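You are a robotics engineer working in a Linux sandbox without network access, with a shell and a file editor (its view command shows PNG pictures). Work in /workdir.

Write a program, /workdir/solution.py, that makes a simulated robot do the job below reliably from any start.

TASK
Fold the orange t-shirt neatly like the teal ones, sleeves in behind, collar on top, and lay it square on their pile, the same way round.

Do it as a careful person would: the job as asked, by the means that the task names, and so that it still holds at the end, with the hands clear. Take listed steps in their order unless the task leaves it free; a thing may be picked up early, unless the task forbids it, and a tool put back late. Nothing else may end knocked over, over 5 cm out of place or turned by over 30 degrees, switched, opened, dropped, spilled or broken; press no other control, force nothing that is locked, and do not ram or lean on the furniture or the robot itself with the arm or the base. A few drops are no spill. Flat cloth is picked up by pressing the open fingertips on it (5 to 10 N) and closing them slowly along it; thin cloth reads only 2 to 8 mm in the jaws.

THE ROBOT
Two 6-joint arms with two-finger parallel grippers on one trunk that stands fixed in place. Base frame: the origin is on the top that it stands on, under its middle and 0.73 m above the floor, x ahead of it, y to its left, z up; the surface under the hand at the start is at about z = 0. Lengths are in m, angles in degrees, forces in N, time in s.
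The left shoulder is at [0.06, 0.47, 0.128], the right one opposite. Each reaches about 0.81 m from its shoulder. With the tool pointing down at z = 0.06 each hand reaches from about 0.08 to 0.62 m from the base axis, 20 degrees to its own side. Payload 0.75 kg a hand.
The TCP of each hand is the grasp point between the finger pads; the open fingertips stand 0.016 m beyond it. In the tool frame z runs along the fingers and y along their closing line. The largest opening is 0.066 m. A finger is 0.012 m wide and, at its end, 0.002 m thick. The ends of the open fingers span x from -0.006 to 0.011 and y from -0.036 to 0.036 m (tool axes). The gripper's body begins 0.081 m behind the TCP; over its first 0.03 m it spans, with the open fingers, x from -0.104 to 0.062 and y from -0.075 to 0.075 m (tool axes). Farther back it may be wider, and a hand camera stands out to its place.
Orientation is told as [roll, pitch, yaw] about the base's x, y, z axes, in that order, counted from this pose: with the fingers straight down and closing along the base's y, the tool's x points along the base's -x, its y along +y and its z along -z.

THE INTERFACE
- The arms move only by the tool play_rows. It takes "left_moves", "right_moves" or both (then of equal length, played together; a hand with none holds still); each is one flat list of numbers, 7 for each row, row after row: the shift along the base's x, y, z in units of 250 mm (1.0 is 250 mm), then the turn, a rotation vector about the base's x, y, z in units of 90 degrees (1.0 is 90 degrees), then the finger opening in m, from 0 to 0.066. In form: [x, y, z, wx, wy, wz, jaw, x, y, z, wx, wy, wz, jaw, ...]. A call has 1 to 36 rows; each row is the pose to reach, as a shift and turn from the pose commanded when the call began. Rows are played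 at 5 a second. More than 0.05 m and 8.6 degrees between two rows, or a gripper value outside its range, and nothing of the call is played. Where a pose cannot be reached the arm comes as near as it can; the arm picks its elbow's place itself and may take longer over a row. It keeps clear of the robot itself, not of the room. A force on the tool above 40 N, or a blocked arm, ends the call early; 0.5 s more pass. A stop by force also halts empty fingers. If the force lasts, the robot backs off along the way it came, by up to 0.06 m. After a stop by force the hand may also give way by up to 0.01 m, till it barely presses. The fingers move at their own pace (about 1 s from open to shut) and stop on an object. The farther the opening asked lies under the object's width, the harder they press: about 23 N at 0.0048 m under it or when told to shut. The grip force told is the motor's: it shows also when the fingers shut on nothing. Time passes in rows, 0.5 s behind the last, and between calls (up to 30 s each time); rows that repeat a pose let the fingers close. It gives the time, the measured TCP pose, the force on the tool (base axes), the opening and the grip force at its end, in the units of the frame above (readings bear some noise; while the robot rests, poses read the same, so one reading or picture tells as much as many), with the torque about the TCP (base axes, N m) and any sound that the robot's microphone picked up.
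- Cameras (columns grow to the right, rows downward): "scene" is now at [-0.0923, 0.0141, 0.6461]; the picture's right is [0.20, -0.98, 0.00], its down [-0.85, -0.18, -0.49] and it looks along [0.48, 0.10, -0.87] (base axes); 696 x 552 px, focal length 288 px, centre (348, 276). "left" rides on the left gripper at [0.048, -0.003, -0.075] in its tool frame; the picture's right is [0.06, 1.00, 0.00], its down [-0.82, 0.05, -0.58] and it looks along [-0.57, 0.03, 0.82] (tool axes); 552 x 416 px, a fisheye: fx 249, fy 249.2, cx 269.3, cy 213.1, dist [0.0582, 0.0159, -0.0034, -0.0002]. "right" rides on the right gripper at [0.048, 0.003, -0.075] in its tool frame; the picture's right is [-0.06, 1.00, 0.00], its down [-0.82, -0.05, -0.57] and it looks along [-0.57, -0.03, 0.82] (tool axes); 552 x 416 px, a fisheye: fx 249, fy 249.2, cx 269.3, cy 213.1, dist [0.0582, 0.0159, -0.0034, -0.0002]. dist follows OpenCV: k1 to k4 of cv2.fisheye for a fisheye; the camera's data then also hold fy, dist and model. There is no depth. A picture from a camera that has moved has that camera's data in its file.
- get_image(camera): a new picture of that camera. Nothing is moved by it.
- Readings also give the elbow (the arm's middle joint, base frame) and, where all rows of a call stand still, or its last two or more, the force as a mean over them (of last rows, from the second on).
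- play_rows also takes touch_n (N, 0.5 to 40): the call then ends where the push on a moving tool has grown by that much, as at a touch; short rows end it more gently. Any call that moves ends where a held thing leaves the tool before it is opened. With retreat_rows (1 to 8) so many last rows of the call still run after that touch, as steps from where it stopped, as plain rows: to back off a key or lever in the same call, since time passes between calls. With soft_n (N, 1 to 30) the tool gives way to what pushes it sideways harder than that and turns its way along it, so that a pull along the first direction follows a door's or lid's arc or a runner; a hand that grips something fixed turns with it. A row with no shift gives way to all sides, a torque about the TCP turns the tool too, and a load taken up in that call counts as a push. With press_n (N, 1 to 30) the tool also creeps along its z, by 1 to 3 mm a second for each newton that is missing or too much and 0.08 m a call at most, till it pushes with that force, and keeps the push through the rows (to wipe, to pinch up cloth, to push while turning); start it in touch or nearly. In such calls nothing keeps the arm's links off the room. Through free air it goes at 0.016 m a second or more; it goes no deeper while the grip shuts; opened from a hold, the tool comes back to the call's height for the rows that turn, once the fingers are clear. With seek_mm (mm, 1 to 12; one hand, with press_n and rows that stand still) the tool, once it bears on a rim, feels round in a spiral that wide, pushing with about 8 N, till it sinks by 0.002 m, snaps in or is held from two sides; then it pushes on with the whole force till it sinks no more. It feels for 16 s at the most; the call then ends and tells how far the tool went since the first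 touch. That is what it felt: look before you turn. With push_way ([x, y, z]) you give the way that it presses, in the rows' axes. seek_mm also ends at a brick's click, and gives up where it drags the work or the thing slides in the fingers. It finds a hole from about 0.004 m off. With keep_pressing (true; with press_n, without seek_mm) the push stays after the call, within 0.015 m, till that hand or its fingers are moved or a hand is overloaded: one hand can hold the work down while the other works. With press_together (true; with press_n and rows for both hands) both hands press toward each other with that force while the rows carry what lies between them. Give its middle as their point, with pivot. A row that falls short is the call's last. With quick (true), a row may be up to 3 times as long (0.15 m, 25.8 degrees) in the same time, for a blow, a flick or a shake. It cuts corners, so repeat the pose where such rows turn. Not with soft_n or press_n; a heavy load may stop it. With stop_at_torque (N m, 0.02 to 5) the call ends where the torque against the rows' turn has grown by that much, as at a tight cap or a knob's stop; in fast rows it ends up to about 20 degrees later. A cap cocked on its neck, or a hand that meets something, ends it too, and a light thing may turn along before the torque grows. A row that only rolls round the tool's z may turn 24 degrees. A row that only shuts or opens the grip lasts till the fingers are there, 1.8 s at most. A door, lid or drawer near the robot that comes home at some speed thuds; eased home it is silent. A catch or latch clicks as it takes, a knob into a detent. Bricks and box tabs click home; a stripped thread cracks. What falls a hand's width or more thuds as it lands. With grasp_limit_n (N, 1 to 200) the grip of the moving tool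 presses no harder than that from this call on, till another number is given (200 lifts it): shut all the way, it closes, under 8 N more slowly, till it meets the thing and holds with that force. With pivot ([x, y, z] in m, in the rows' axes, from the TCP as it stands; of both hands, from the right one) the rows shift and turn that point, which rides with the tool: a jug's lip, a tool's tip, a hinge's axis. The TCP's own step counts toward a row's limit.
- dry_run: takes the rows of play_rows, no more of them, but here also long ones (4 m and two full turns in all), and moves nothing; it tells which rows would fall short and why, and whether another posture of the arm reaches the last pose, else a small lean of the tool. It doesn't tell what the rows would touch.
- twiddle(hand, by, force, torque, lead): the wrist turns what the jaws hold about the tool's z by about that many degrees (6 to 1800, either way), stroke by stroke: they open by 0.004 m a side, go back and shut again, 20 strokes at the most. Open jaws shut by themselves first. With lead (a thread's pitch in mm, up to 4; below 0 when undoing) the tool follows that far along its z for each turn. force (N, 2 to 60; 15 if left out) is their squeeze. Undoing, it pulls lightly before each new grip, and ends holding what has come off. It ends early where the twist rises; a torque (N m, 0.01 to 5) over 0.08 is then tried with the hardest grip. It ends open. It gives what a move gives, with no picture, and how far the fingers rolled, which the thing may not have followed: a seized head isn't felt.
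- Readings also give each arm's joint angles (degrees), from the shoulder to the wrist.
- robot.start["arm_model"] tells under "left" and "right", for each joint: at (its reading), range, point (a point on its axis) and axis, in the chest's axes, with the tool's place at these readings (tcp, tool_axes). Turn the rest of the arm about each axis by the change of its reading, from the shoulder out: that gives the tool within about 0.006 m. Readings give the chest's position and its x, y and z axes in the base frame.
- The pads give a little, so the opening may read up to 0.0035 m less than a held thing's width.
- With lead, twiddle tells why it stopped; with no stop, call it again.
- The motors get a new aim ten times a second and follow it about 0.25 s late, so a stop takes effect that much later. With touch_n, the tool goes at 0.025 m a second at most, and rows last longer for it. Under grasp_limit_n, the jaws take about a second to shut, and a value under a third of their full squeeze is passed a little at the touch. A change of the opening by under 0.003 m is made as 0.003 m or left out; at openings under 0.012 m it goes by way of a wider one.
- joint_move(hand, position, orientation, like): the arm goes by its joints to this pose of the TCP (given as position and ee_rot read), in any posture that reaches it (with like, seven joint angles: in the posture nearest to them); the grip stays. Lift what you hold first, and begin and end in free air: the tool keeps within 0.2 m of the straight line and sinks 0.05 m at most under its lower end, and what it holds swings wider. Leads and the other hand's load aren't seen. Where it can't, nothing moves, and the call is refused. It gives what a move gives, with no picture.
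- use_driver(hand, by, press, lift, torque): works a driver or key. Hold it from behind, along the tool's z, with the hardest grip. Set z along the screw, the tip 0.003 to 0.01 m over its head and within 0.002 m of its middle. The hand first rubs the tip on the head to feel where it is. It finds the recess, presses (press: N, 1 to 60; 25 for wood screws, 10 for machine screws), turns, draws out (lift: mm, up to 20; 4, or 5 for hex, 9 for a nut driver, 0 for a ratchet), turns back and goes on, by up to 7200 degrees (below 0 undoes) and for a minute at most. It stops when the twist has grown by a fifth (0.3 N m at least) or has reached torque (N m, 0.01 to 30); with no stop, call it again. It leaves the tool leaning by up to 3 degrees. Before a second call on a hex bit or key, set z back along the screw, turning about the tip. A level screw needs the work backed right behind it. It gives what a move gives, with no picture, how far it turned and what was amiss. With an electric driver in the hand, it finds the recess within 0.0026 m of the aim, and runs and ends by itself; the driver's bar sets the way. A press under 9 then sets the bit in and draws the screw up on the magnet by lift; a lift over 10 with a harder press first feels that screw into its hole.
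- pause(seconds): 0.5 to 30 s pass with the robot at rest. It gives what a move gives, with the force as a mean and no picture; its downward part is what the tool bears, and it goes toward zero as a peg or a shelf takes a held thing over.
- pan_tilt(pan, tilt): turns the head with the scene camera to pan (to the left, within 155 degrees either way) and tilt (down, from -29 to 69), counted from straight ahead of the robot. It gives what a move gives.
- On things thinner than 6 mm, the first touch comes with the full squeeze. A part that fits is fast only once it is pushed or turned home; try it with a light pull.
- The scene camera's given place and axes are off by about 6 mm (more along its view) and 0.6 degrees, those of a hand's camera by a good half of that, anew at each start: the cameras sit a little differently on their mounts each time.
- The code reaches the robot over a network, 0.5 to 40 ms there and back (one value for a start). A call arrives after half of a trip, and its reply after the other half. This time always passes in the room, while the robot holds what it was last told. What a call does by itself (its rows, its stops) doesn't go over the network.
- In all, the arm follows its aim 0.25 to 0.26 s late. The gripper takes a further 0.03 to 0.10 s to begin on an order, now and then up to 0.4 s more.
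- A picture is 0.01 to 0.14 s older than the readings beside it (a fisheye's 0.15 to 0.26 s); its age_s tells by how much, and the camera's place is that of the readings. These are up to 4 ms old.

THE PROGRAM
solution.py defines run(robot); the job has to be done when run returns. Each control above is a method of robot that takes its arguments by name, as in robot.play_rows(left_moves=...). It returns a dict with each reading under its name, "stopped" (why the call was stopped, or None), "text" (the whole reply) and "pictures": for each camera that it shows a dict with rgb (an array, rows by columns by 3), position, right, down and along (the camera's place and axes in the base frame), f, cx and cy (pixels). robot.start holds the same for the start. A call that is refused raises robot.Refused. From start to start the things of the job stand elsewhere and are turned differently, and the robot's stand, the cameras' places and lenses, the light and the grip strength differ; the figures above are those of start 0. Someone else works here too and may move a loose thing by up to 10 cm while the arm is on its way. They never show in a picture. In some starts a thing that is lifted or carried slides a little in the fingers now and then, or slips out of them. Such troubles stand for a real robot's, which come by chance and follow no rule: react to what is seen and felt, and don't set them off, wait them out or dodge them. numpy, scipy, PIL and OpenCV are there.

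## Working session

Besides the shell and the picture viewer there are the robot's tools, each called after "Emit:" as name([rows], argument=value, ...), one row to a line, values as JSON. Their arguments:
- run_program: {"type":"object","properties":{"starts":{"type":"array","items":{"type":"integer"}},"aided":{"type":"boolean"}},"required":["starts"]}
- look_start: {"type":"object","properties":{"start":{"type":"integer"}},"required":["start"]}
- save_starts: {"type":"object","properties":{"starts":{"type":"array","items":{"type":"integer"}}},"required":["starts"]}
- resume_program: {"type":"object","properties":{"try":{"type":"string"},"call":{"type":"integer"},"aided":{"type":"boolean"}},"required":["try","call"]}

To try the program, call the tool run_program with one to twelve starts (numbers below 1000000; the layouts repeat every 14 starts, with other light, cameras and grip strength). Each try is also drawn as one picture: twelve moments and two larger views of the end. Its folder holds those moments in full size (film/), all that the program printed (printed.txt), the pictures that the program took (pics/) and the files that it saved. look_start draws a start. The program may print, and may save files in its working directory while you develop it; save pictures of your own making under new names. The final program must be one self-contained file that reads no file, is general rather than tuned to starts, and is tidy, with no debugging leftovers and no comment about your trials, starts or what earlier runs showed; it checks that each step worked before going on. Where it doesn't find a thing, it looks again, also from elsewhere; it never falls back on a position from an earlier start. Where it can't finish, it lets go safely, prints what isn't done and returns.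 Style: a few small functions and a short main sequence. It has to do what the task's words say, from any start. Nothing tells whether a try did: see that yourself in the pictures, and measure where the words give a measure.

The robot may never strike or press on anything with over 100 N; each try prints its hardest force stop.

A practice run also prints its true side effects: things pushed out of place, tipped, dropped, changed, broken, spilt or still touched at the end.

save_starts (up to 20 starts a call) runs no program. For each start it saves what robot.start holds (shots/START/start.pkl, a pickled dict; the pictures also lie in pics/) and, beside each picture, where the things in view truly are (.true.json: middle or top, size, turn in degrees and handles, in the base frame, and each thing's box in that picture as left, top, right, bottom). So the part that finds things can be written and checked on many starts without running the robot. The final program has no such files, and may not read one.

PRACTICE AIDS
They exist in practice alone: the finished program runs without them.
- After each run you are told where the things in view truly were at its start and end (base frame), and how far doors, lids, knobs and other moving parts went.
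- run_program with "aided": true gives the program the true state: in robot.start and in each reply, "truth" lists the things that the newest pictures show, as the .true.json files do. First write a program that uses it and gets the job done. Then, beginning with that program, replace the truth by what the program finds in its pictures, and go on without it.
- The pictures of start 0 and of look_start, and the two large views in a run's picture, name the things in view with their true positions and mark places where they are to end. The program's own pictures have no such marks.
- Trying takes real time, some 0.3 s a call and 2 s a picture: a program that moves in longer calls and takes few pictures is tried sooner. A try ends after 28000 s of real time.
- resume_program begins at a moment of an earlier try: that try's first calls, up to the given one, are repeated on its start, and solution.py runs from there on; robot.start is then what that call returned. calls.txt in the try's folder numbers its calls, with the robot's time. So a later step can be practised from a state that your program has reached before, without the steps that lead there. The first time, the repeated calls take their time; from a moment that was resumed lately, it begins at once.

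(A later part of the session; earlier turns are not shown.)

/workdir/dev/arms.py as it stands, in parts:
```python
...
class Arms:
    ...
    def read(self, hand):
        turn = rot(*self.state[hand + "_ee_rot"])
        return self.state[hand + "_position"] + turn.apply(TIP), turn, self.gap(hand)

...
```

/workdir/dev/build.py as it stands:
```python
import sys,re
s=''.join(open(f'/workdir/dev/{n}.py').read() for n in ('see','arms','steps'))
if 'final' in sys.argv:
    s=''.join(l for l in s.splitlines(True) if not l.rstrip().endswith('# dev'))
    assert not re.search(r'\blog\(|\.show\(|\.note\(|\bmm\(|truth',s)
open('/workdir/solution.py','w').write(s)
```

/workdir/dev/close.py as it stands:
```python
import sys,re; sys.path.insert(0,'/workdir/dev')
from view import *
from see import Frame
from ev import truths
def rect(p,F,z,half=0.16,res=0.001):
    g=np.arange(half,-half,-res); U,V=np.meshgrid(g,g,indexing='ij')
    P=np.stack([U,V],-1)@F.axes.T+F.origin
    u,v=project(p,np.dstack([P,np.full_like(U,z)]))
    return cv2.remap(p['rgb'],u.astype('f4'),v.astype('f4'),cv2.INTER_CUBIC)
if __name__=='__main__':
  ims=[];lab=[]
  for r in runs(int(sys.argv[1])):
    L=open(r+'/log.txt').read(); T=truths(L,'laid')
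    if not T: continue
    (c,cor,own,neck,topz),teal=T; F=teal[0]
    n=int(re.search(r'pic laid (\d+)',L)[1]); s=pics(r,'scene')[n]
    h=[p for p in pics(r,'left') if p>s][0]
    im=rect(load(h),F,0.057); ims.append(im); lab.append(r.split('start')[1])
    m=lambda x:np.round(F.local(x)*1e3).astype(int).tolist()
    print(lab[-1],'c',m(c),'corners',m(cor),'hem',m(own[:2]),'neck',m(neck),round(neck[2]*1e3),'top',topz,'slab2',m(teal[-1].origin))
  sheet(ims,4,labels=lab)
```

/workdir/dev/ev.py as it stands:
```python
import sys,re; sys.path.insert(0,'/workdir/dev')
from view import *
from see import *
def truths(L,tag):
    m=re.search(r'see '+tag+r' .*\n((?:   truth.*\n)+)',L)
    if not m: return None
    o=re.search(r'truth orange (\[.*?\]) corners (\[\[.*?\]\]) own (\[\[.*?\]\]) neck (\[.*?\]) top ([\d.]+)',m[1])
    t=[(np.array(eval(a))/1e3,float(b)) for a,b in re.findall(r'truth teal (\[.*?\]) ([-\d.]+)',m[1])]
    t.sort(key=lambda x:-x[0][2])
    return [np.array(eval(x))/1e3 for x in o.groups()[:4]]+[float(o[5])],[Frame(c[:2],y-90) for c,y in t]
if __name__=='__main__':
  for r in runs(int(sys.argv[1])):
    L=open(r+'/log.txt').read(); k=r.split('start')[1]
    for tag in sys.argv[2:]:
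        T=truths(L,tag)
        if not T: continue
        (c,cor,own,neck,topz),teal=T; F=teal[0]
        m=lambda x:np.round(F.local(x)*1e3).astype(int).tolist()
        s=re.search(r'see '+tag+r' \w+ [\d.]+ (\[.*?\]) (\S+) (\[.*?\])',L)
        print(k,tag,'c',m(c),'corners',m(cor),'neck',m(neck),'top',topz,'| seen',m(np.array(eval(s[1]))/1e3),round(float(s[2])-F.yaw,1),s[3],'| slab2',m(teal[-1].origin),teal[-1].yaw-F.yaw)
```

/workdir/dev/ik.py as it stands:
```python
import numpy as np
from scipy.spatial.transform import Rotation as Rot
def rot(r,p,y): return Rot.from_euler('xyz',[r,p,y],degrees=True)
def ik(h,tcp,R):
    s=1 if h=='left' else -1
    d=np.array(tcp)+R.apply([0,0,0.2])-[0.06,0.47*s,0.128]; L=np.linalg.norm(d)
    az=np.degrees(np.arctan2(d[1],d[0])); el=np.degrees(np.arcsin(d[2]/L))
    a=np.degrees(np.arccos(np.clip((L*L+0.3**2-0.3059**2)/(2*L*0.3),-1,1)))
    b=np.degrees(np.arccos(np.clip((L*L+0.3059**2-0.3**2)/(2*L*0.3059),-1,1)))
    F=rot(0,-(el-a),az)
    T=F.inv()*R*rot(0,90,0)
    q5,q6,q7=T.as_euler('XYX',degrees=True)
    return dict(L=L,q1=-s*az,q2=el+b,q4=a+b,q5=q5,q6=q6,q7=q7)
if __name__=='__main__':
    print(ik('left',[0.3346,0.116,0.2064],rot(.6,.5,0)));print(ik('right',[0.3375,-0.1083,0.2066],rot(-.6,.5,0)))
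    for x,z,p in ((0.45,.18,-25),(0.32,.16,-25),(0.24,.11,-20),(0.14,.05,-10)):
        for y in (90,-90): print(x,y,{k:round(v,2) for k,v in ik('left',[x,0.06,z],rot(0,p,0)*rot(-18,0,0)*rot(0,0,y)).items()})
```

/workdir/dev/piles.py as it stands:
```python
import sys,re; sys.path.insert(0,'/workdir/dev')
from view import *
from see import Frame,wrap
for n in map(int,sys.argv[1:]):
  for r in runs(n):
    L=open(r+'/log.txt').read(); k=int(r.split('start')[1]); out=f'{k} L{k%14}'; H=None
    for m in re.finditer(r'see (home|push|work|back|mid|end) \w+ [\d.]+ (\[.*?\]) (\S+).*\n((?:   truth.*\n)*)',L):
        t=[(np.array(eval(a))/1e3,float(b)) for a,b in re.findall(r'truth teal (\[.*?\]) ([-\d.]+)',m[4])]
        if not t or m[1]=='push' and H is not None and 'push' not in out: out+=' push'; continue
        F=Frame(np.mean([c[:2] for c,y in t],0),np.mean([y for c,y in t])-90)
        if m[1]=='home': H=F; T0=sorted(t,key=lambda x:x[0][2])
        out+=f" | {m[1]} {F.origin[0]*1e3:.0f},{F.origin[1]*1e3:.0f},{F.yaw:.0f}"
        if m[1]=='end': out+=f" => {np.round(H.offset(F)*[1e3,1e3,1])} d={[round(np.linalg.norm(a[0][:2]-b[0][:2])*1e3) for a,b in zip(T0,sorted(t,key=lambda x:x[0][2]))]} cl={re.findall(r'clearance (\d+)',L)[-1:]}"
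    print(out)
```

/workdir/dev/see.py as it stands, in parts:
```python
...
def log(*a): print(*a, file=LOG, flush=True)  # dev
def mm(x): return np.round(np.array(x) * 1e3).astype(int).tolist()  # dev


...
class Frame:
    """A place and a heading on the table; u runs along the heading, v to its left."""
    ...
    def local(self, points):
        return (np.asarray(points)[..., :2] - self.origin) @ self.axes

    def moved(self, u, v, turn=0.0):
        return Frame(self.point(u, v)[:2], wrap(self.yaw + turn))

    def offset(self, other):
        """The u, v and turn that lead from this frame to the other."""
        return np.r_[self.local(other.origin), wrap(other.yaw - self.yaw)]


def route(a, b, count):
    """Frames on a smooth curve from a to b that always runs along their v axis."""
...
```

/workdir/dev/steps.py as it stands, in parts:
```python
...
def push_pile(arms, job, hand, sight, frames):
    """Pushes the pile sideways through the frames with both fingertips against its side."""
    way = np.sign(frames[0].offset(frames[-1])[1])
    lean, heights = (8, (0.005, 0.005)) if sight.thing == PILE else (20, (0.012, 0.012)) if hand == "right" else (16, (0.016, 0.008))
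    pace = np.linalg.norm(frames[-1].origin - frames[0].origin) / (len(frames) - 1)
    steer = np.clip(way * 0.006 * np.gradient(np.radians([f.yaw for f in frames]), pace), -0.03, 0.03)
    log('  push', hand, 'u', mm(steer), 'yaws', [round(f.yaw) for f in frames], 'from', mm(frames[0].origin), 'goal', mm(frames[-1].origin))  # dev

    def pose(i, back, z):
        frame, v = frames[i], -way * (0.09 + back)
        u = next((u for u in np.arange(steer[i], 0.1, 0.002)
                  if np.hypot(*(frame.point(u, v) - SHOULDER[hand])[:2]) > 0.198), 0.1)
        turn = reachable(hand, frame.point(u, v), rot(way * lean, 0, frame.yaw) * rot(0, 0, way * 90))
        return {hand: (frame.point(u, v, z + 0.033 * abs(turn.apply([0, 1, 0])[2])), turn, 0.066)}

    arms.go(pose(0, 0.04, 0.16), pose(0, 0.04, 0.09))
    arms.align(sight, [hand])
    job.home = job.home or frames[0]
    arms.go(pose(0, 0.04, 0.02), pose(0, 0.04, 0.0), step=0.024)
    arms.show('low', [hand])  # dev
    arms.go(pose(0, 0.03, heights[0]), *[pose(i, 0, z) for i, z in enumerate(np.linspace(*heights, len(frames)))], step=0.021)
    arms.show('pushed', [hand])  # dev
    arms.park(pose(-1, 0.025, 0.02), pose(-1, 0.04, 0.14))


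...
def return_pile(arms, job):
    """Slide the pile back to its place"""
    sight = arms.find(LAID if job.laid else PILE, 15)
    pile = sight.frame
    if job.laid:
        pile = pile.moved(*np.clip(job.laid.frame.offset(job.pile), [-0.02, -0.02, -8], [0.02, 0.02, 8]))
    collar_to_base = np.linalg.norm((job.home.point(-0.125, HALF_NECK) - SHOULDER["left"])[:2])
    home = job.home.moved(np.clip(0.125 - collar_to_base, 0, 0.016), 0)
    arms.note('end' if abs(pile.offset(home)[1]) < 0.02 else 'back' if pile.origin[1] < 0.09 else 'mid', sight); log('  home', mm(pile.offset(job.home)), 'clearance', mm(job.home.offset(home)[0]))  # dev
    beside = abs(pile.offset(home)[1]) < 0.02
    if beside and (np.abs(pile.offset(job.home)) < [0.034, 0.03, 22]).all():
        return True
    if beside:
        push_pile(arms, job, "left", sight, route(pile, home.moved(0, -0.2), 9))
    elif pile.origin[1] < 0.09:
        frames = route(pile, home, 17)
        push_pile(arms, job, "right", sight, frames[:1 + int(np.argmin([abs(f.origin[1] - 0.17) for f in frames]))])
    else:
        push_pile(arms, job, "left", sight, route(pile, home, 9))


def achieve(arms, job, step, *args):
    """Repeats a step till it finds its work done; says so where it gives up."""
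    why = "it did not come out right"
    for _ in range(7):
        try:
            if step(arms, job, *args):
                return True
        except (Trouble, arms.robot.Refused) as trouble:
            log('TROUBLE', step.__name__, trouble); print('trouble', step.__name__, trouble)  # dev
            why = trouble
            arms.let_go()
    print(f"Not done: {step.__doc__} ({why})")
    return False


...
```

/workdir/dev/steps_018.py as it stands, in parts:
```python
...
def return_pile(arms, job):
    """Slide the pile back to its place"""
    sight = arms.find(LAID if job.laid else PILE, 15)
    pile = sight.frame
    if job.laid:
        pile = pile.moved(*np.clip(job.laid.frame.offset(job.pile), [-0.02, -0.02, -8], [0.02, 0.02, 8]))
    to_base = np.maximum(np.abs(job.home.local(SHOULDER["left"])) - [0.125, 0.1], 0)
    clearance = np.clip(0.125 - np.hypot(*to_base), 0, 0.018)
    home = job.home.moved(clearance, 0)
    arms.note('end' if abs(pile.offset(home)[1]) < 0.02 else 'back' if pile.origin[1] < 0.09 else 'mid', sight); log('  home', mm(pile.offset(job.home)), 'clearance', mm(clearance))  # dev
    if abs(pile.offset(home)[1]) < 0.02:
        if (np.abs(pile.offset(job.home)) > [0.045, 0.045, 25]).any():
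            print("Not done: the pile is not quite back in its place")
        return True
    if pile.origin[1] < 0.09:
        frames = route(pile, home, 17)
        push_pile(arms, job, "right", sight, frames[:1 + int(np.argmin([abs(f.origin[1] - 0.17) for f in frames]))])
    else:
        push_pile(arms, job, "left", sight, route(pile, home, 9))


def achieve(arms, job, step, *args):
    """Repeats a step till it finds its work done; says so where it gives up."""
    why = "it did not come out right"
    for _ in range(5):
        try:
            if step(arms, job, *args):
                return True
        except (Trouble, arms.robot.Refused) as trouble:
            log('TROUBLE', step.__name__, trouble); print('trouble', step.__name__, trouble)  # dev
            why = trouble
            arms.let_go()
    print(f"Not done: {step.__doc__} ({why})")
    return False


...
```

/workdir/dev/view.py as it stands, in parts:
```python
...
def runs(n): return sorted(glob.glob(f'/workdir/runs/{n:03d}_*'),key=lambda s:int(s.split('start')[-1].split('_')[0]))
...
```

View /workdir/runs/019_start85/film.png

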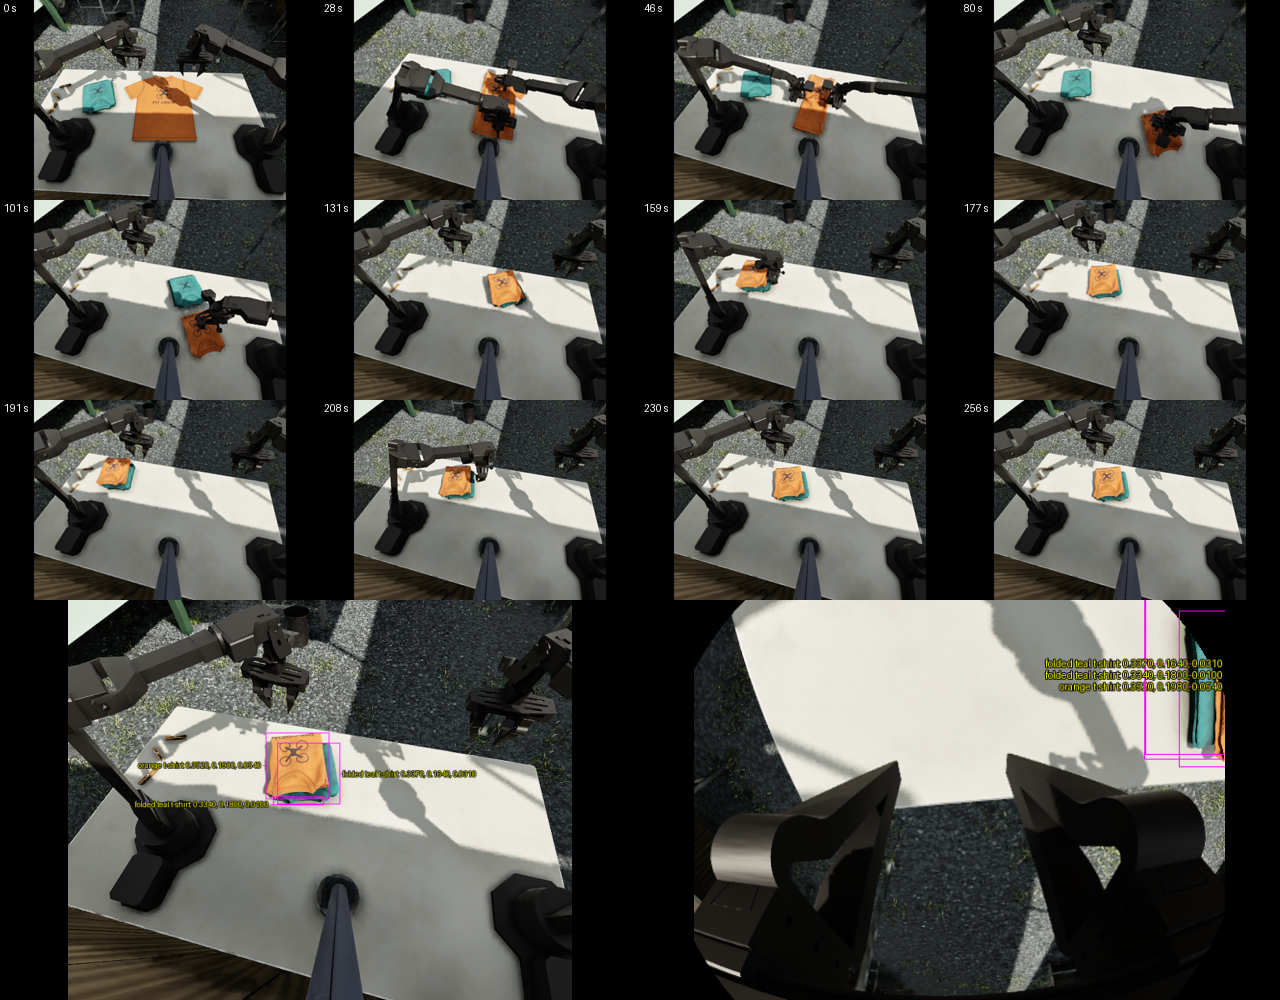

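```bash
cd /workdir && cat > dev/t26.py <<'EOF'
import sys,re; sys.path.insert(0,'/workdir/dev')
from view import *
from see import Frame,wrap
D=[]
for n in map(int,sys.argv[1:]):
  for r in runs(n):
    L=open(r+'/log.txt').read(); k=int(r.split('start')[1])
    def T(txt):
        t=[(np.array(eval(a))/1e3,float(b)) for a,b in re.findall(r'truth teal (\[.*?\]) ([-\d.]+)',txt)]
        return Frame(np.mean([c[:2] for c,y in t],0),np.mean([y for c,y in t])-90) if len(t)==2 else None
    blocks=re.split(r'(?m)^(?=see )',L)
    for b,nx in zip(blocks,blocks[1:]):
        m=re.search(r'  push (\w+) u (\[.*?\]) yaws (\[.*?\])(?: from (\[.*?\]))? goal (\[.*?\])',b); p=re.search(r'pushed t=\S+ \w tip=(\[.*?\]) aim=(\[.*?\]) rot=(\[.*?\])',b); lo=re.search(r'low t=\S+ \w tip=(\[.*?\])',b); al=re.search(r'align hand \[(.*?)\] \[(.*?)\]',b)
        if not(m and p and al): continue
        A,B=T(b),T(nx)
        if not(A and B): continue
        u=eval(m[2]); y=eval(m[3]); G=Frame(np.array(eval(m[5]))/1e3,y[-1]); e=np.array(al[1].split(),float)[:2]/1e3; rz=float(al[2].split()[2])
        P0=np.array(eval(lo[1]))[:2]/1e3+e; P1=np.array(eval(p[1]))[:2]/1e3+e
        d=B.origin-A.origin; way=np.sign(d[1]); chord=np.degrees(np.arctan2(-d[0]*way,d[1]*way))
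        o=G.offset(B)
        print(f"{n}_{k} L{k%14:2d} {b.split()[1]:4s} {m[1][0]} steer {u[0]:3d}..{u[-1]:3d} yaw plan {y[0]:3d},{y[len(y)//2]:3d},{y[-1]:3d} mean {np.mean(y):4.0f} | true {A.yaw:4.0f}->{B.yaw:4.0f} chord {chord:4.0f} len {np.linalg.norm(d)*1e3:3.0f} | hand u {A.local(P0)[0]*1e3:4.0f}->{B.local(P1)[0]*1e3:4.0f} v {B.local(P1)[1]*1e3:4.0f} rz {rz:4.1f}| err u {o[0]*1e3:4.0f} v {o[1]*1e3:4.0f} yaw {o[2]:4.0f}")
        D.append((b.split()[1],m[1],u[-1]-u[0],(B.local(P1)[0]-A.local(P0)[0])*1e3,o[0]*1e3,o[2],A.local(P0)[0]*1e3-u[0]))
for hand in ('left','right'):
    a=np.array([d[2:] for d in D if d[1]==hand]); print(hand,'slide vs plan',np.polyfit(a[:,0],a[:,1],1),np.corrcoef(a[:,0],a[:,1])[0,1],'err vs plan',np.polyfit(a[:,0],a[:,2],1),np.corrcoef(a[:,0],a[:,2])[0,1])
EOF
python3 dev/t26.py 16 18 19 | sort -k3,4 -s
```

```text
18_84 L 0 back r steer  -8..-10 yaw plan  32, 23, 15 mean   24 | true   31->  14 chord   23 len 192 | hand u  -12-> -10 v -103 rz  0.7| err u    6 v    5 yaw   -1
18_84 L 0 mid  l steer  -9..-23 yaw plan  15,  3,-19 mean    1 | true   14-> -21 chord    3 len 252 | hand u   -7->  -7 v -107 rz -1.8| err u  -13 v   16 yaw   -2
18_84 L 0 push l steer -18.. -9 yaw plan -19, 11, 30 mean    9 | true  -20->  31 chord   11 len 419 | hand u  -23-> -20 v   93 rz -0.2| err u   14 v    5 yaw    1
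18_85 L 1 back r steer -29.. -3 yaw plan  28,  3, -5 mean    7 | true   26-> -10 chord    1 len 218 | hand u  -19->  -6 v  -99 rz -3.3| err u   12 v    2 yaw   -5
19_85 L 1 end  l steer  21..-27 yaw plan  15,  5, 21 mean   11 | true   10->  18 chord    0 len 190 | hand u    9->  -4 v   75 rz -1.4| err u  -28 v   19 yaw   -2
19_85 L 1 end  l steer  29..-30 yaw plan  10, -5, 21 mean    4 | true    5->  16 chord   -8 len 245 | hand u   26->  19 v  112 rz -1.6| err u  -53 v  -20 yaw   -4
18_85 L 1 mid  l steer  10.. 16 yaw plan  -5,  6, 21 mean    7 | true  -10->  10 chord    0 len 224 | hand u   27->   8 v  -85 rz -1.8| err u   21 v   -3 yaw  -10
19_85 L 1 mid  l steer -28.. 26 yaw plan  23,  8, 21 mean   14 | true   18->   7 chord   -5 len 188 | hand u  -16-> -12 v  -83 rz -1.5| err u   55 v  -13 yaw  -14
19_85 L 1 mid  l steer -30.. 30 yaw plan  18,  4, 21 mean   10 | true   12->   5 chord  -14 len 165 | hand u  -11->  -9 v  -96 rz -3.4| err u   65 v   -6 yaw  -16
19_85 L 1 mid  l steer -30.. 30 yaw plan  23,  1, 21 mean   10 | true   16->   9 chord   -5 len 244 | hand u   -7->  -7 v  -98 rz -3.2| err u   55 v   -2 yaw  -12
18_85 L 1 push l steer  20..-24 yaw plan  21,  3, 30 mean   12 | true   20->  26 chord    6 len 435 | hand u   17->  12 v  113 rz -3.1| err u  -43 v  -15 yaw   -4
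18_86 L 2 back r steer -10..-10 yaw plan  33, 25, 18 mean   26 | true   33->  12 chord   21 len 138 | hand u  -22-> -29 v  -75 rz -3.3| err u   24 v  -26 yaw   -6
18_86 L 2 mid  l steer  16..-30 yaw plan  11, 17, -7 mean   11 | true   12->  -9 chord   18 len 248 | hand u    6->  -7 v  -99 rz  1.2| err u  -21 v    9 yaw   -2
18_86 L 2 push l steer -16.. -5 yaw plan  -7, 17, 30 mean   15 | true   -8->  33 chord   17 len 380 | hand u  -24-> -26 v   90 rz  0.2| err u   26 v    8 yaw    3
18_88 L 4 back r steer -20.. -2 yaw plan  32, 17, 14 mean   20 | true   31->  14 chord   22 len 188 | hand u  -19->   4 v  -92 rz -0.1| err u   -5 v   -3 yaw   -0
18_88 L 4 mid  l steer -17.. 30 yaw plan  16, 11, 24 mean   15 | true   14->  20 chord   10 len 126 | hand u  -13->  25 v  -64 rz  0.6| err u    6 v  -21 yaw   -4
18_88 L 4 push l steer   9..-13 yaw plan  24, 17, 30 mean   21 | true   22->  31 chord   18 len 324 | hand u   40->   1 v   99 rz  0.3| err u  -12 v   -3 yaw    1
18_76 L 6 back r steer -24.. -8 yaw plan  33, 12,  4 mean   16 | true   33->   4 chord   13 len 165 | hand u  -37-> -25 v  -88 rz -1.6| err u   18 v   -9 yaw   -0
18_76 L 6 mid  l steer   3..  5 yaw plan   3,  8, 14 mean    8 | true    4->  10 chord    9 len 261 | hand u   -4->  10 v  -89 rz -1.0| err u   -3 v    0 yaw   -4
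18_76 L 6 push l steer  10..-18 yaw plan  14,  7, 30 mean   13 | true   12->  33 chord   12 len 427 | hand u    2-> -21 v   98 rz -0.7| err u    9 v   -1 yaw    3
18_77 L 7 back r steer -17.. -9 yaw plan  30, 15,  8 mean   18 | true   30->   5 chord   18 len 186 | hand u  -14->   5 v -103 rz -0.0| err u   -9 v    7 yaw   -3
18_77 L 7 mid  l steer  -4..  0 yaw plan   5,  2,  0 mean    2 | true    5->  -4 chord    1 len 249 | hand u    6->   7 v -104 rz -1.6| err u   -4 v   15 yaw   -4
18_77 L 7 push l steer  -3..-12 yaw plan   0, 10, 30 mean   12 | true   -1->  30 chord   11 len 421 | hand u   -2->  -4 v   87 rz -0.7| err u   -8 v    9 yaw    0
18_78 L 8 back r steer -25..-11 yaw plan  31,  9, -2 mean   13 | true   31->  -4 chord   12 len 189 | hand u  -24->  -5 v  -99 rz -1.8| err u   -3 v    4 yaw   -2
18_78 L 8 mid  l steer  -5..  5 yaw plan  -3, -7, -3 mean   -5 | true   -4->  -8 chord   -8 len 258 | hand u   -1->   2 v  -94 rz -1.0| err u    7 v    3 yaw   -5
18_78 L 8 push l steer   5..-22 yaw plan  -3, -2, 30 mean    4 | true   -5->  31 chord    2 len 444 | hand u    3->  -4 v   98 rz -0.7| err u  -16 v   -1 yaw    1
18_79 L 9 back r steer -15..-10 yaw plan  32, 19, 11 mean   21 | true   32->  12 chord   20 len 168 | hand u  -18->   5 v -141 rz -0.8| err u   -5 v  -16 yaw    0
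18_79 L 9 mid  l steer  -4..-10 yaw plan   9,  4, -6 mean    3 | true   12-> -10 chord    2 len 270 | hand u   -0->   3 v -106 rz -0.1| err u   -9 v   16 yaw   -4
18_79 L 9 mid  l steer   0..  0 yaw plan -11,-11,-11 mean  -11 | true  -10-> -12 chord  -18 len  13 | hand u    9->   5 v   89 rz  0.7| err u   -9 v    2 yaw   -0
18_79 L 9 push l steer  -5..-15 yaw plan  -6,  7, 30 mean    9 | true   -8->  32 chord   10 len 408 | hand u   -3->  -7 v  108 rz  0.9| err u   -4 v  -12 yaw    2
18_80 L10 back r steer -30..-11 yaw plan  34,  9, -1 mean   14 | true   34->  -4 chord    8 len 174 | hand u  -27-> -15 v -103 rz -2.3| err u   11 v    7 yaw   -3
18_81 L11 back r steer -19..-11 yaw plan  28,  9, -1 mean   12 | true   26->  -4 chord   12 len 208 | hand u   -9->  -4 v  -93 rz  4.0| err u   -4 v   -4 yaw   -3
18_82 L12 back r steer  -9..-10 yaw plan  31, 22, 14 mean   23 | true   30->  14 chord   25 len 195 | hand u   -3->   7 v  -97 rz  0.2| err u  -16 v    1 yaw    0
18_83 L13 back r steer -13..-10 yaw plan  30, 16,  8 mean   18 | true   28->   7 chord   19 len 203 | hand u  -13->  -6 v  -96 rz  0.9| err u   -3 v    0 yaw   -1
18_80 L10 mid  l steer   8..  3 yaw plan  -4,  3,  8 mean    3 | true   -4->   8 chord    7 len 232 | hand u   12->  20 v  -91 rz -0.9| err u  -19 v    2 yaw   -0
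18_81 L11 mid  l steer  -9.. -3 yaw plan  -2,-11,-17 mean  -10 | true   -4-> -26 chord  -15 len 273 | hand u   -2-> -12 v  -91 rz  0.6| err u   18 v   -3 yaw   -8
18_82 L12 mid  l steer -19..-12 yaw plan  15, -4,-17 mean   -3 | true   14-> -22 chord   -3 len 247 | hand u  -10->  -4 v  -96 rz -1.5| err u   -3 v    5 yaw   -5
18_83 L13 mid  l steer -14.. -7 yaw plan   9, -6,-16 mean   -5 | true    7-> -24 chord  -10 len 253 | hand u  -12-> -24 v  -92 rz  1.2| err u   24 v   -4 yaw   -8
18_80 L10 push l steer  14..-25 yaw plan   8, -2, 30 mean    6 | true    6->  34 chord    5 len 402 | hand u   13-> -21 v   86 rz  0.5| err u    2 v   13 yaw    4
18_81 L11 push l steer  -7..-18 yaw plan -17,  0, 30 mean    2 | true  -18->  26 chord   -1 len 472 | hand u  -13->  19 v  119 rz -1.6| err u  -43 v  -24 yaw   -4
18_82 L12 push l steer -17..-10 yaw plan -17, 10, 30 mean    9 | true  -19->  30 chord   10 len 413 | hand u  -21->  -6 v  107 rz  0.3| err u   -2 v  -10 yaw    0
18_83 L13 push l steer  -9..-16 yaw plan -16,  3, 30 mean    4 | true  -18->  28 chord    5 len 453 | hand u  -22-> -25 v  111 rz -0.9| err u    8 v  -15 yaw   -2
left slide vs plan [ 0.24334629 -1.61768077] 0.4664958556969556 err vs plan [0.74926132 2.74240259] 0.8296690042362966
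right slide vs plan [0.4938701  6.95252007] 0.5038840601119476 err vs plan [ 0.32932707 -0.97140431] 0.24913168851297998
```

```bash
cd /workdir && python3 - <<'EOF'
def sub(path, old, new):
    s=open(path).read(); assert s.count(old)==1,(path,old,s.count(old)); open(path,'w').write(s.replace(old,new))
P='dev/steps.py'
sub(P,'''    beside = abs(pile.offset(home)[1]) < 0.02
    if beside and (np.abs(pile.offset(job.home)) < [0.034, 0.03, 22]).all():
        return True
    if beside:
        push_pile(arms, job, "left", sight, route(pile, home.moved(0, -0.2), 9))
    elif pile.origin[1] < 0.09:
''','''    if abs(pile.offset(home)[1]) < 0.02:
        if (np.abs(pile.offset(job.home)) > [0.045, 0.045, 25]).any():
            print("Not done: the pile is not quite back in its place")
        return True
    if pile.origin[1] < 0.09:
''')
sub(P,'range(7):\n        try','range(5):\n        try')
sub(P,'''    way = np.sign(frames[0].offset(frames[-1])[1])
''','''    _, way, bend = frames[0].offset(frames[-1])
    steer, way = np.clip(0.006 * np.radians(bend) / way, -0.02, 0.02), np.sign(way)
''')
sub(P,'''    pace = np.linalg.norm(frames[-1].origin - frames[0].origin) / (len(frames) - 1)
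    steer = np.clip(way * 0.006 * np.gradient(np.radians([f.yaw for f in frames]), pace), -0.03, 0.03)
''','')
sub(P,"'u', mm(steer),","'u', mm([steer, steer]),")
sub(P,"np.arange(steer[i], 0.1","np.arange(steer, 0.1")
sub(P,'''    _, way, bend = frames[0].offset(frames[-1])
    steer, way = np.clip(0.006 * np.radians(bend) / way, -0.02, 0.02), np.sign(way)
''','''    _, span, bend = frames[0].offset(frames[-1])
    way, steer = np.sign(span), np.clip(0.006 * np.radians(bend) / span, -0.02, 0.02)
''')
EOF
python3 dev/build.py; python3 dev/fake.py 0 1 2 3 4 5 6 7 8 9 10 11 12 13 2>&1 | grep -v "'hands'" | tail -32
```

```text
  home [-1, 0, 0] clearance 0
  home [-1, 0, 0] clearance 0
  home [-1, 0, 0] clearance 0
  home [-1, 0, 0] clearance 0
The shirt lies folded on the pile
0 126
The shirt lies folded on the pile
1 126
The shirt lies folded on the pile
2 126
The shirt lies folded on the pile
3 125
The shirt lies folded on the pile
4 125
The shirt lies folded on the pile
5 126
The shirt lies folded on the pile
6 126
The shirt lies folded on the pile
7 126
The shirt lies folded on the pile
8 126
The shirt lies folded on the pile
9 126
The shirt lies folded on the pile
10 125
The shirt lies folded on the pile
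11 126
The shirt lies folded on the pile
12 126
The shirt lies folded on the pile
13 125
```

Emit:
run_program(starts=[87,89,90,91,93,94,95,97,98,99,100,102], aided=true)

```text
start 87: the program ran to its end; ended at 148 s after 93 calls; force stops 0; side effects: none; picture: runs/020_start87/film.png
truly, at the start (base frame, m): orange t-shirt middle [0.291, 0.0, 0.002], its own corners (two of the hem, then the upper outer ends) [[0.054, 0.159, 0.002], [0.065, -0.174, 0.002], [0.415, -0.248, 0.003], [0.397, 0.256, 0.003]], the middle of its top edge [0.494, 0.007, 0.002], 100% lying open; folded teal t-shirt middle [0.388, 0.432, 0.031], turned 97.0 degrees; folded teal t-shirt middle [0.388, 0.424, 0.01], turned 94.0 degrees
truly, at the end (base frame, m): orange t-shirt middle [0.399, 0.412, 0.053], its own corners (two of the hem, then the upper outer ends) [[0.31, 0.376, 0.052], [0.296, 0.407, 0.052], [0.372, 0.395, 0.063], [0.388, 0.381, 0.063]], the middle of its top edge [0.29, 0.393, 0.048], 26% lying open; folded teal t-shirt middle [0.385, 0.418, 0.031], turned 92.0 degrees; folded teal t-shirt middle [0.382, 0.413, 0.01], turned 94.0 degrees
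The shirt lies folded on the pile

start 89: the program ran to its end; ended at 144 s after 90 calls; force stops 0; side effects: none; picture: runs/020_start89/film.png
truly, at the start (base frame, m): orange t-shirt middle [0.291, 0.0, 0.002], its own corners (two of the hem, then the upper outer ends) [[0.054, 0.159, 0.002], [0.065, -0.174, 0.002], [0.415, -0.248, 0.003], [0.397, 0.256, 0.003]], the middle of its top edge [0.494, 0.007, 0.002], 100% lying open; folded teal t-shirt middle [0.33, 0.392, 0.031], turned 101.0 degrees; folded teal t-shirt middle [0.331, 0.382, 0.01], turned 99.0 degrees
truly, at the end (base frame, m): orange t-shirt middle [0.348, 0.398, 0.054], its own corners (two of the hem, then the upper outer ends) [[0.256, 0.354, 0.052], [0.238, 0.414, 0.051], [0.326, 0.347, 0.055], [0.357, 0.387, 0.06]], the middle of its top edge [0.243, 0.36, 0.051], 27% lying open; folded teal t-shirt middle [0.332, 0.392, 0.031], turned 98.0 degrees; folded teal t-shirt middle [0.33, 0.387, 0.01], turned 99.0 degrees
The shirt lies folded on the pile

start 90: the program ran to its end; ended at 155 s after 94 calls; force stops 0; side effects: none; picture: runs/020_start90/film.png
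truly, at the start (base frame, m): orange t-shirt middle [0.291, 0.0, 0.002], its own corners (two of the hem, then the upper outer ends) [[0.054, 0.159, 0.002], [0.065, -0.174, 0.002], [0.415, -0.248, 0.003], [0.397, 0.256, 0.003]], the middle of its top edge [0.494, 0.007, 0.002], 100% lying open; folded teal t-shirt middle [0.298, 0.426, 0.031], turned 104.0 degrees; folded teal t-shirt middle [0.299, 0.417, 0.01], turned 101.0 degrees
truly, at the end (base frame, m): orange t-shirt middle [0.322, 0.424, 0.054], its own corners (two of the hem, then the upper outer ends) [[0.231, 0.397, 0.051], [0.225, 0.426, 0.052], [0.281, 0.411, 0.064], [0.303, 0.403, 0.061]], the middle of its top edge [0.212, 0.407, 0.044], 26% lying open; folded teal t-shirt middle [0.308, 0.412, 0.031], turned 100.0 degrees; folded teal t-shirt middle [0.309, 0.406, 0.01], turned 102.0 degrees
The shirt lies folded on the pile

start 91: the program ran to its end; ended at 139 s after 87 calls; force stops 0; side effects: none; picture: runs/020_start91/film.png
truly, at the start (base frame, m): orange t-shirt middle [0.291, 0.0, 0.002], its own corners (two of the hem, then the upper outer ends) [[0.054, 0.159, 0.002], [0.065, -0.174, 0.002], [0.415, -0.248, 0.003], [0.397, 0.256, 0.003]], the middle of its top edge [0.494, 0.007, 0.002], 100% lying open; folded teal t-shirt middle [0.286, 0.418, 0.031], turned 90.0 degrees; folded teal t-shirt middle [0.287, 0.416, 0.01], turned 88.0 degrees
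truly, at the end (base frame, m): orange t-shirt middle [0.314, 0.423, 0.054], its own corners (two of the hem, then the upper outer ends) [[0.212, 0.398, 0.051], [0.224, 0.432, 0.05], [0.286, 0.395, 0.055], [0.266, 0.483, 0.051]], the middle of its top edge [0.205, 0.413, 0.05], 27% lying open; folded teal t-shirt middle [0.305, 0.423, 0.031], turned 86.0 degrees; folded teal t-shirt middle [0.306, 0.426, 0.01], turned 86.0 degrees
The shirt lies folded on the pile

start 93: the program ran to its end; ended at 166 s after 104 calls; force stops 0; side effects: none; picture: runs/020_start93/film.png
truly, at the start (base frame, m): orange t-shirt middle [0.291, 0.0, 0.002], its own corners (two of the hem, then the upper outer ends) [[0.054, 0.159, 0.002], [0.065, -0.174, 0.002], [0.415, -0.248, 0.003], [0.397, 0.256, 0.003]], the middle of its top edge [0.494, 0.007, 0.002], 100% lying open; folded teal t-shirt middle [0.312, 0.388, 0.031], turned 84.0 degrees; folded teal t-shirt middle [0.314, 0.391, 0.01], turned 81.0 degrees
truly, at the end (base frame, m): orange t-shirt middle [0.329, 0.413, 0.053], its own corners (two of the hem, then the upper outer ends) [[0.225, 0.402, 0.05], [0.236, 0.453, 0.052], [0.307, 0.369, 0.054], [0.287, 0.482, 0.051]], the middle of its top edge [0.219, 0.419, 0.049], 26% lying open; folded teal t-shirt middle [0.309, 0.4, 0.031], turned 78.0 degrees; folded teal t-shirt middle [0.312, 0.403, 0.01], turned 78.0 degrees
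The shirt lies folded on the pile

start 94: the program ran to its end; ended at 149 s after 96 calls; force stops 0; side effects: none; picture: runs/020_start94/film.png
truly, at the start (base frame, m): orange t-shirt middle [0.291, 0.0, 0.002], its own corners (two of the hem, then the upper outer ends) [[0.054, 0.159, 0.002], [0.065, -0.174, 0.002], [0.415, -0.248, 0.003], [0.397, 0.256, 0.003]], the middle of its top edge [0.494, 0.007, 0.002], 100% lying open; folded teal t-shirt middle [0.342, 0.417, 0.031], turned 98.0 degrees; folded teal t-shirt middle [0.342, 0.409, 0.01], turned 95.0 degrees
truly, at the end (base frame, m): orange t-shirt middle [0.341, 0.422, 0.053], its own corners (two of the hem, then the upper outer ends) [[0.248, 0.385, 0.052], [0.246, 0.427, 0.052], [0.303, 0.368, 0.055], [0.279, 0.461, 0.051]], the middle of its top edge [0.232, 0.409, 0.048], 27% lying open; folded teal t-shirt middle [0.326, 0.412, 0.031], turned 97.0 degrees; folded teal t-shirt middle [0.324, 0.406, 0.01], turned 98.0 degrees
The shirt lies folded on the pile

start 95: the program ran to its end; ended at 156 s after 98 calls; force stops 0; side effects: none; picture: runs/020_start95/film.png
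truly, at the start (base frame, m): orange t-shirt middle [0.291, 0.0, 0.002], its own corners (two of the hem, then the upper outer ends) [[0.054, 0.159, 0.002], [0.065, -0.174, 0.002], [0.415, -0.248, 0.003], [0.397, 0.256, 0.003]], the middle of its top edge [0.494, 0.007, 0.002], 100% lying open; folded teal t-shirt middle [0.365, 0.432, 0.031], turned 73.0 degrees; folded teal t-shirt middle [0.366, 0.427, 0.01], turned 70.0 degrees
truly, at the end (base frame, m): orange t-shirt middle [0.392, 0.401, 0.053], its own corners (two of the hem, then the upper outer ends) [[0.303, 0.427, 0.052], [0.311, 0.459, 0.056], [0.335, 0.362, 0.05], [0.385, 0.478, 0.056]], the middle of its top edge [0.285, 0.423, 0.045], 26% lying open; folded teal t-shirt middle [0.384, 0.403, 0.031], turned 63.0 degrees; folded teal t-shirt middle [0.388, 0.399, 0.01], turned 65.0 degrees
The shirt lies folded on the pile

start 97: the program ran to its end; ended at 137 s after 89 calls; force stops 0; side effects: none; picture: runs/020_start97/film.png
truly, at the start (base frame, m): orange t-shirt middle [0.291, 0.0, 0.002], its own corners (two of the hem, then the upper outer ends) [[0.054, 0.159, 0.002], [0.065, -0.174, 0.002], [0.415, -0.248, 0.003], [0.397, 0.256, 0.003]], the middle of its top edge [0.494, 0.007, 0.002], 100% lying open; folded teal t-shirt middle [0.356, 0.444, 0.031], turned 73.0 degrees; folded teal t-shirt middle [0.358, 0.44, 0.01], turned 70.0 degrees
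truly, at the end (base frame, m): orange t-shirt middle [0.394, 0.431, 0.052], its own corners (two of the hem, then the upper outer ends) [[0.281, 0.446, 0.057], [0.311, 0.507, 0.051], [0.342, 0.418, 0.054], [0.382, 0.489, 0.051]], the middle of its top edge [0.297, 0.463, 0.054], 27% lying open; folded teal t-shirt middle [0.373, 0.422, 0.031], turned 65.0 degrees; folded teal t-shirt middle [0.378, 0.419, 0.01], turned 65.0 degrees
The shirt lies folded on the pile

start 98: the program ran to its end; ended at 159 s after 104 calls; force stops 0; side effects: none; picture: runs/020_start98/film.png
truly, at the start (base frame, m): orange t-shirt middle [0.291, 0.0, 0.002], its own corners (two of the hem, then the upper outer ends) [[0.054, 0.159, 0.002], [0.065, -0.174, 0.002], [0.415, -0.248, 0.003], [0.397, 0.256, 0.003]], the middle of its top edge [0.494, 0.007, 0.002], 100% lying open; folded teal t-shirt middle [0.311, 0.426, 0.031], turned 71.0 degrees; folded teal t-shirt middle [0.313, 0.42, 0.01], turned 69.0 degrees
truly, at the end (base frame, m): orange t-shirt middle [0.338, 0.413, 0.054], its own corners (two of the hem, then the upper outer ends) [[0.237, 0.429, 0.051], [0.263, 0.489, 0.051], [0.299, 0.385, 0.054], [0.331, 0.496, 0.052]], the middle of its top edge [0.233, 0.453, 0.046], 26% lying open; folded teal t-shirt middle [0.317, 0.41, 0.031], turned 69.0 degrees; folded teal t-shirt middle [0.319, 0.41, 0.01], turned 69.0 degrees
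The shirt lies folded on the pile

start 99: the program ran to its end; ended at 145 s after 94 calls; force stops 0; side effects: none; picture: runs/020_start99/film.png
truly, at the start (base frame, m): orange t-shirt middle [0.291, 0.0, 0.002], its own corners (two of the hem, then the upper outer ends) [[0.054, 0.159, 0.002], [0.065, -0.174, 0.002], [0.415, -0.248, 0.003], [0.397, 0.256, 0.003]], the middle of its top edge [0.494, 0.007, 0.002], 100% lying open; folded teal t-shirt middle [0.305, 0.4, 0.031], turned 111.0 degrees; folded teal t-shirt middle [0.307, 0.396, 0.01], turned 108.0 degrees
truly, at the end (base frame, m): orange t-shirt middle [0.355, 0.426, 0.053], its own corners (two of the hem, then the upper outer ends) [[0.265, 0.385, 0.051], [0.269, 0.416, 0.052], [0.333, 0.386, 0.054], [0.306, 0.477, 0.052]], the middle of its top edge [0.245, 0.397, 0.044], 27% lying open; folded teal t-shirt middle [0.334, 0.409, 0.031], turned 100.0 degrees; folded teal t-shirt middle [0.332, 0.405, 0.01], turned 101.0 degrees
The shirt lies folded on the pile

start 100: the program ran to its end; ended at 166 s after 107 calls; force stops 0; side effects: none; picture: runs/020_start100/film.png
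truly, at the start (base frame, m): orange t-shirt middle [0.291, 0.0, 0.002], its own corners (two of the hem, then the upper outer ends) [[0.054, 0.159, 0.002], [0.065, -0.174, 0.002], [0.415, -0.248, 0.003], [0.397, 0.256, 0.003]], the middle of its top edge [0.494, 0.007, 0.002], 100% lying open; folded teal t-shirt middle [0.283, 0.381, 0.031], turned 84.0 degrees; folded teal t-shirt middle [0.285, 0.383, 0.01], turned 81.0 degrees
truly, at the end (base frame, m): orange t-shirt middle [0.3, 0.359, 0.054], its own corners (two of the hem, then the upper outer ends) [[0.206, 0.331, 0.052], [0.21, 0.38, 0.052], [0.245, 0.318, 0.055], [0.266, 0.418, 0.051]], the middle of its top edge [0.187, 0.348, 0.044], 26% lying open; folded teal t-shirt middle [0.282, 0.355, 0.031], turned 83.0 degrees; folded teal t-shirt middle [0.281, 0.368, 0.01], turned 83.0 degrees
The shirt lies folded on the pile

start 102: the program ran to its end; ended at 153 s after 97 calls; force stops 0; side effects: none; picture: runs/020_start102/film.png
truly, at the start (base frame, m): orange t-shirt middle [0.291, -0.1, 0.002], its own corners (two of the hem, then the upper outer ends) [[0.054, 0.059, 0.002], [0.065, -0.274, 0.002], [0.415, -0.348, 0.003], [0.397, 0.156, 0.003]], the middle of its top edge [0.494, -0.093, 0.002], 100% lying open; folded teal t-shirt middle [0.268, 0.3, 0.031], turned 113.0 degrees; folded teal t-shirt middle [0.271, 0.298, 0.01], turned 110.0 degrees
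truly, at the end (base frame, m): orange t-shirt middle [0.276, 0.316, 0.053], its own corners (two of the hem, then the upper outer ends) [[0.199, 0.248, 0.052], [0.173, 0.309, 0.052], [0.258, 0.282, 0.053], [0.217, 0.368, 0.051]], the middle of its top edge [0.173, 0.267, 0.046], 28% lying open; folded teal t-shirt middle [0.268, 0.308, 0.031], turned 110.0 degrees; folded teal t-shirt middle [0.271, 0.312, 0.01], turned 109.0 degrees; clothes peg middle [0.39, 0.56, 0.005], turned 110.0 degrees; clothes peg middle [0.31, 0.58, 0.005], turned 55.0 degrees; clothes peg middle [0.22, 0.56, 0.005], turned 165.0 degrees
The shirt lies folded on the pile
```

```bash
cd /workdir && python3 dev/piles.py 20; python3 dev/close.py 20; grep -H "TROUBLE\|FAILED\|!!" runs/020_*/log.txt | cut -c1-200
```

```text
87 L3 | home 388,428,6 push | work 377,16,31 | back 377,16,31 | mid 368,150,-10 | end 384,416,3 => [ -6. -12.  -2.] d=[13, 14] cl=['0']
89 L5 | home 330,387,10 push | work 392,6,32 | back 392,6,32 | mid 345,170,3 | end 331,390,8 => [ 1.  2. -2.] d=[5, 2] cl=['0']
90 L6 | home 298,422,12 push | work 394,10,32 | back 394,10,32 | mid 348,148,7 | end 308,409,11 => [  7. -14.  -2.] d=[15, 17] cl=['16']
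91 L7 | home 286,417,-1 push | work 388,8,30 | back 388,8,30 | mid 320,176,9 | end 306,424,-4 => [19.  8. -3.] d=[21, 20] cl=['16']
93 L9 | home 313,390,-8 push | work 408,-13,32 | back 408,-13,32 | mid 322,149,18 | mid 313,418,-12 | end 310,402,-12 => [-4. 12. -4.] d=[12, 12] cl=['4']
94 L10 | home 342,413,6 push | work 398,40,33 | back 398,40,33 | mid 358,168,4 | end 325,409,8 => [-17.  -2.   1.] d=[18, 17] cl=['0']
95 L11 | home 366,430,-18 push | work 384,-19,26 | back 388,-19,28 | mid 356,148,0 | end 386,401,-26 => [ 28. -21.  -8.] d=[36, 35] cl=['0']
97 L13 | home 357,442,-18 push | work 398,-10,28 | back 398,-10,28 | mid 322,192,7 | end 376,420,-25 => [ 24. -15.  -6.] d=[29, 28] cl=['0']
98 L0 | home 312,423,-20 push | work 390,12,31 | back 390,12,31 | mid 308,162,18 | end 318,410,-21 => [ 10. -10.  -1.] d=[12, 17] cl=['0']
99 L1 | home 306,398,20 push | work 382,-27,26 | back 383,-27,26 | mid 346,169,-0 | end 333,407,10 => [28. -1. -9.] d=[27, 30] cl=['0']
100 L2 | home 284,382,-8 push | work 390,6,33 | back 390,6,33 | mid 337,136,11 | mid 285,404,-8 | end 282,362,-7 => [  0. -21.   0.] d=[16, 26] cl=['16']
102 L4 | home 270,299,22 push | work 376,3,30 | back 376,3,30 | mid 300,166,15 | end 270,310,20 => [ 4. 10. -2.] d=[14, 8] cl=['0']
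87 c [13, -7] corners [[97, 93], [-99, 74], [-75, -109], [118, -73]] hem [[-78, -40], [-89, -8]] neck [-97, -21] 49 top 0.078 slab2 [6, 9]
89 c [17, 2] corners [[106, 92], [-95, 92], [-71, -99], [118, -68]] hem [[-81, -27], [-90, 34]] neck [-93, -20] 51 top 0.074 slab2 [4, 9]
90 c [15, 5] corners [[119, 83], [-93, 93], [-88, -82], [109, -77]] hem [[-79, -5], [-80, 24]] neck [-96, 7] 45 top 0.077 slab2 [4, 9]
91 c [8, 0] corners [[95, 92], [-99, 78], [-85, -99], [108, -68]] hem [[-90, -34], [-82, 1]] neck [-99, -19] 51 top 0.071 slab2 [4, 9]
93 c [17, 10] corners [[109, 98], [-98, 80], [-73, -91], [121, -56]] hem [[-83, -22], [-83, 29]] neck [-93, -7] 49 top 0.074 slab2 [3, 9]
94 c [16, 4] corners [[120, 83], [-88, 95], [-80, -94], [106, -79]] hem [[-81, -21], [-77, 20]] neck [-93, 4] 48 top 0.076 slab2 [4, 8]
95 c [7, 0] corners [[88, 93], [-110, 69], [-82, -109], [113, -67]] hem [[-84, -18], [-92, 15]] neck [-100, -31] 47 top 0.074 slab2 [7, 10]
97 c [16, 14] corners [[106, 99], [-91, 110], [-92, -79], [110, -73]] hem [[-92, -20], [-92, 49]] neck [-86, 3] 55 top 0.076 slab2 [6, 8]
98 c [18, 8] corners [[111, 82], [-92, 88], [-92, -72], [108, -79]] hem [[-82, -12], [-77, 54]] neck [-93, 9] 47 top 0.081 slab2 [1, 10]
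99 c [23, 8] corners [[115, 92], [-83, 99], [-84, -79], [122, -66]] hem [[-72, -16], [-64, 14]] neck [-89, 1] 44 top 0.073 slab2 [5, 10]
100 c [15, 5] corners [[102, 98], [-95, 88], [-74, -106], [118, -66]] hem [[-75, -33], [-76, 15]] neck [-95, -19] 44 top 0.077 slab2 [2, 9]
102 c [10, 5] corners [[103, 92], [-102, 81], [-76, -105], [115, -68]] hem [[-84, -36], [-89, 30]] neck [-103, -10] 48 top 0.071 slab2 [9, 9]
```

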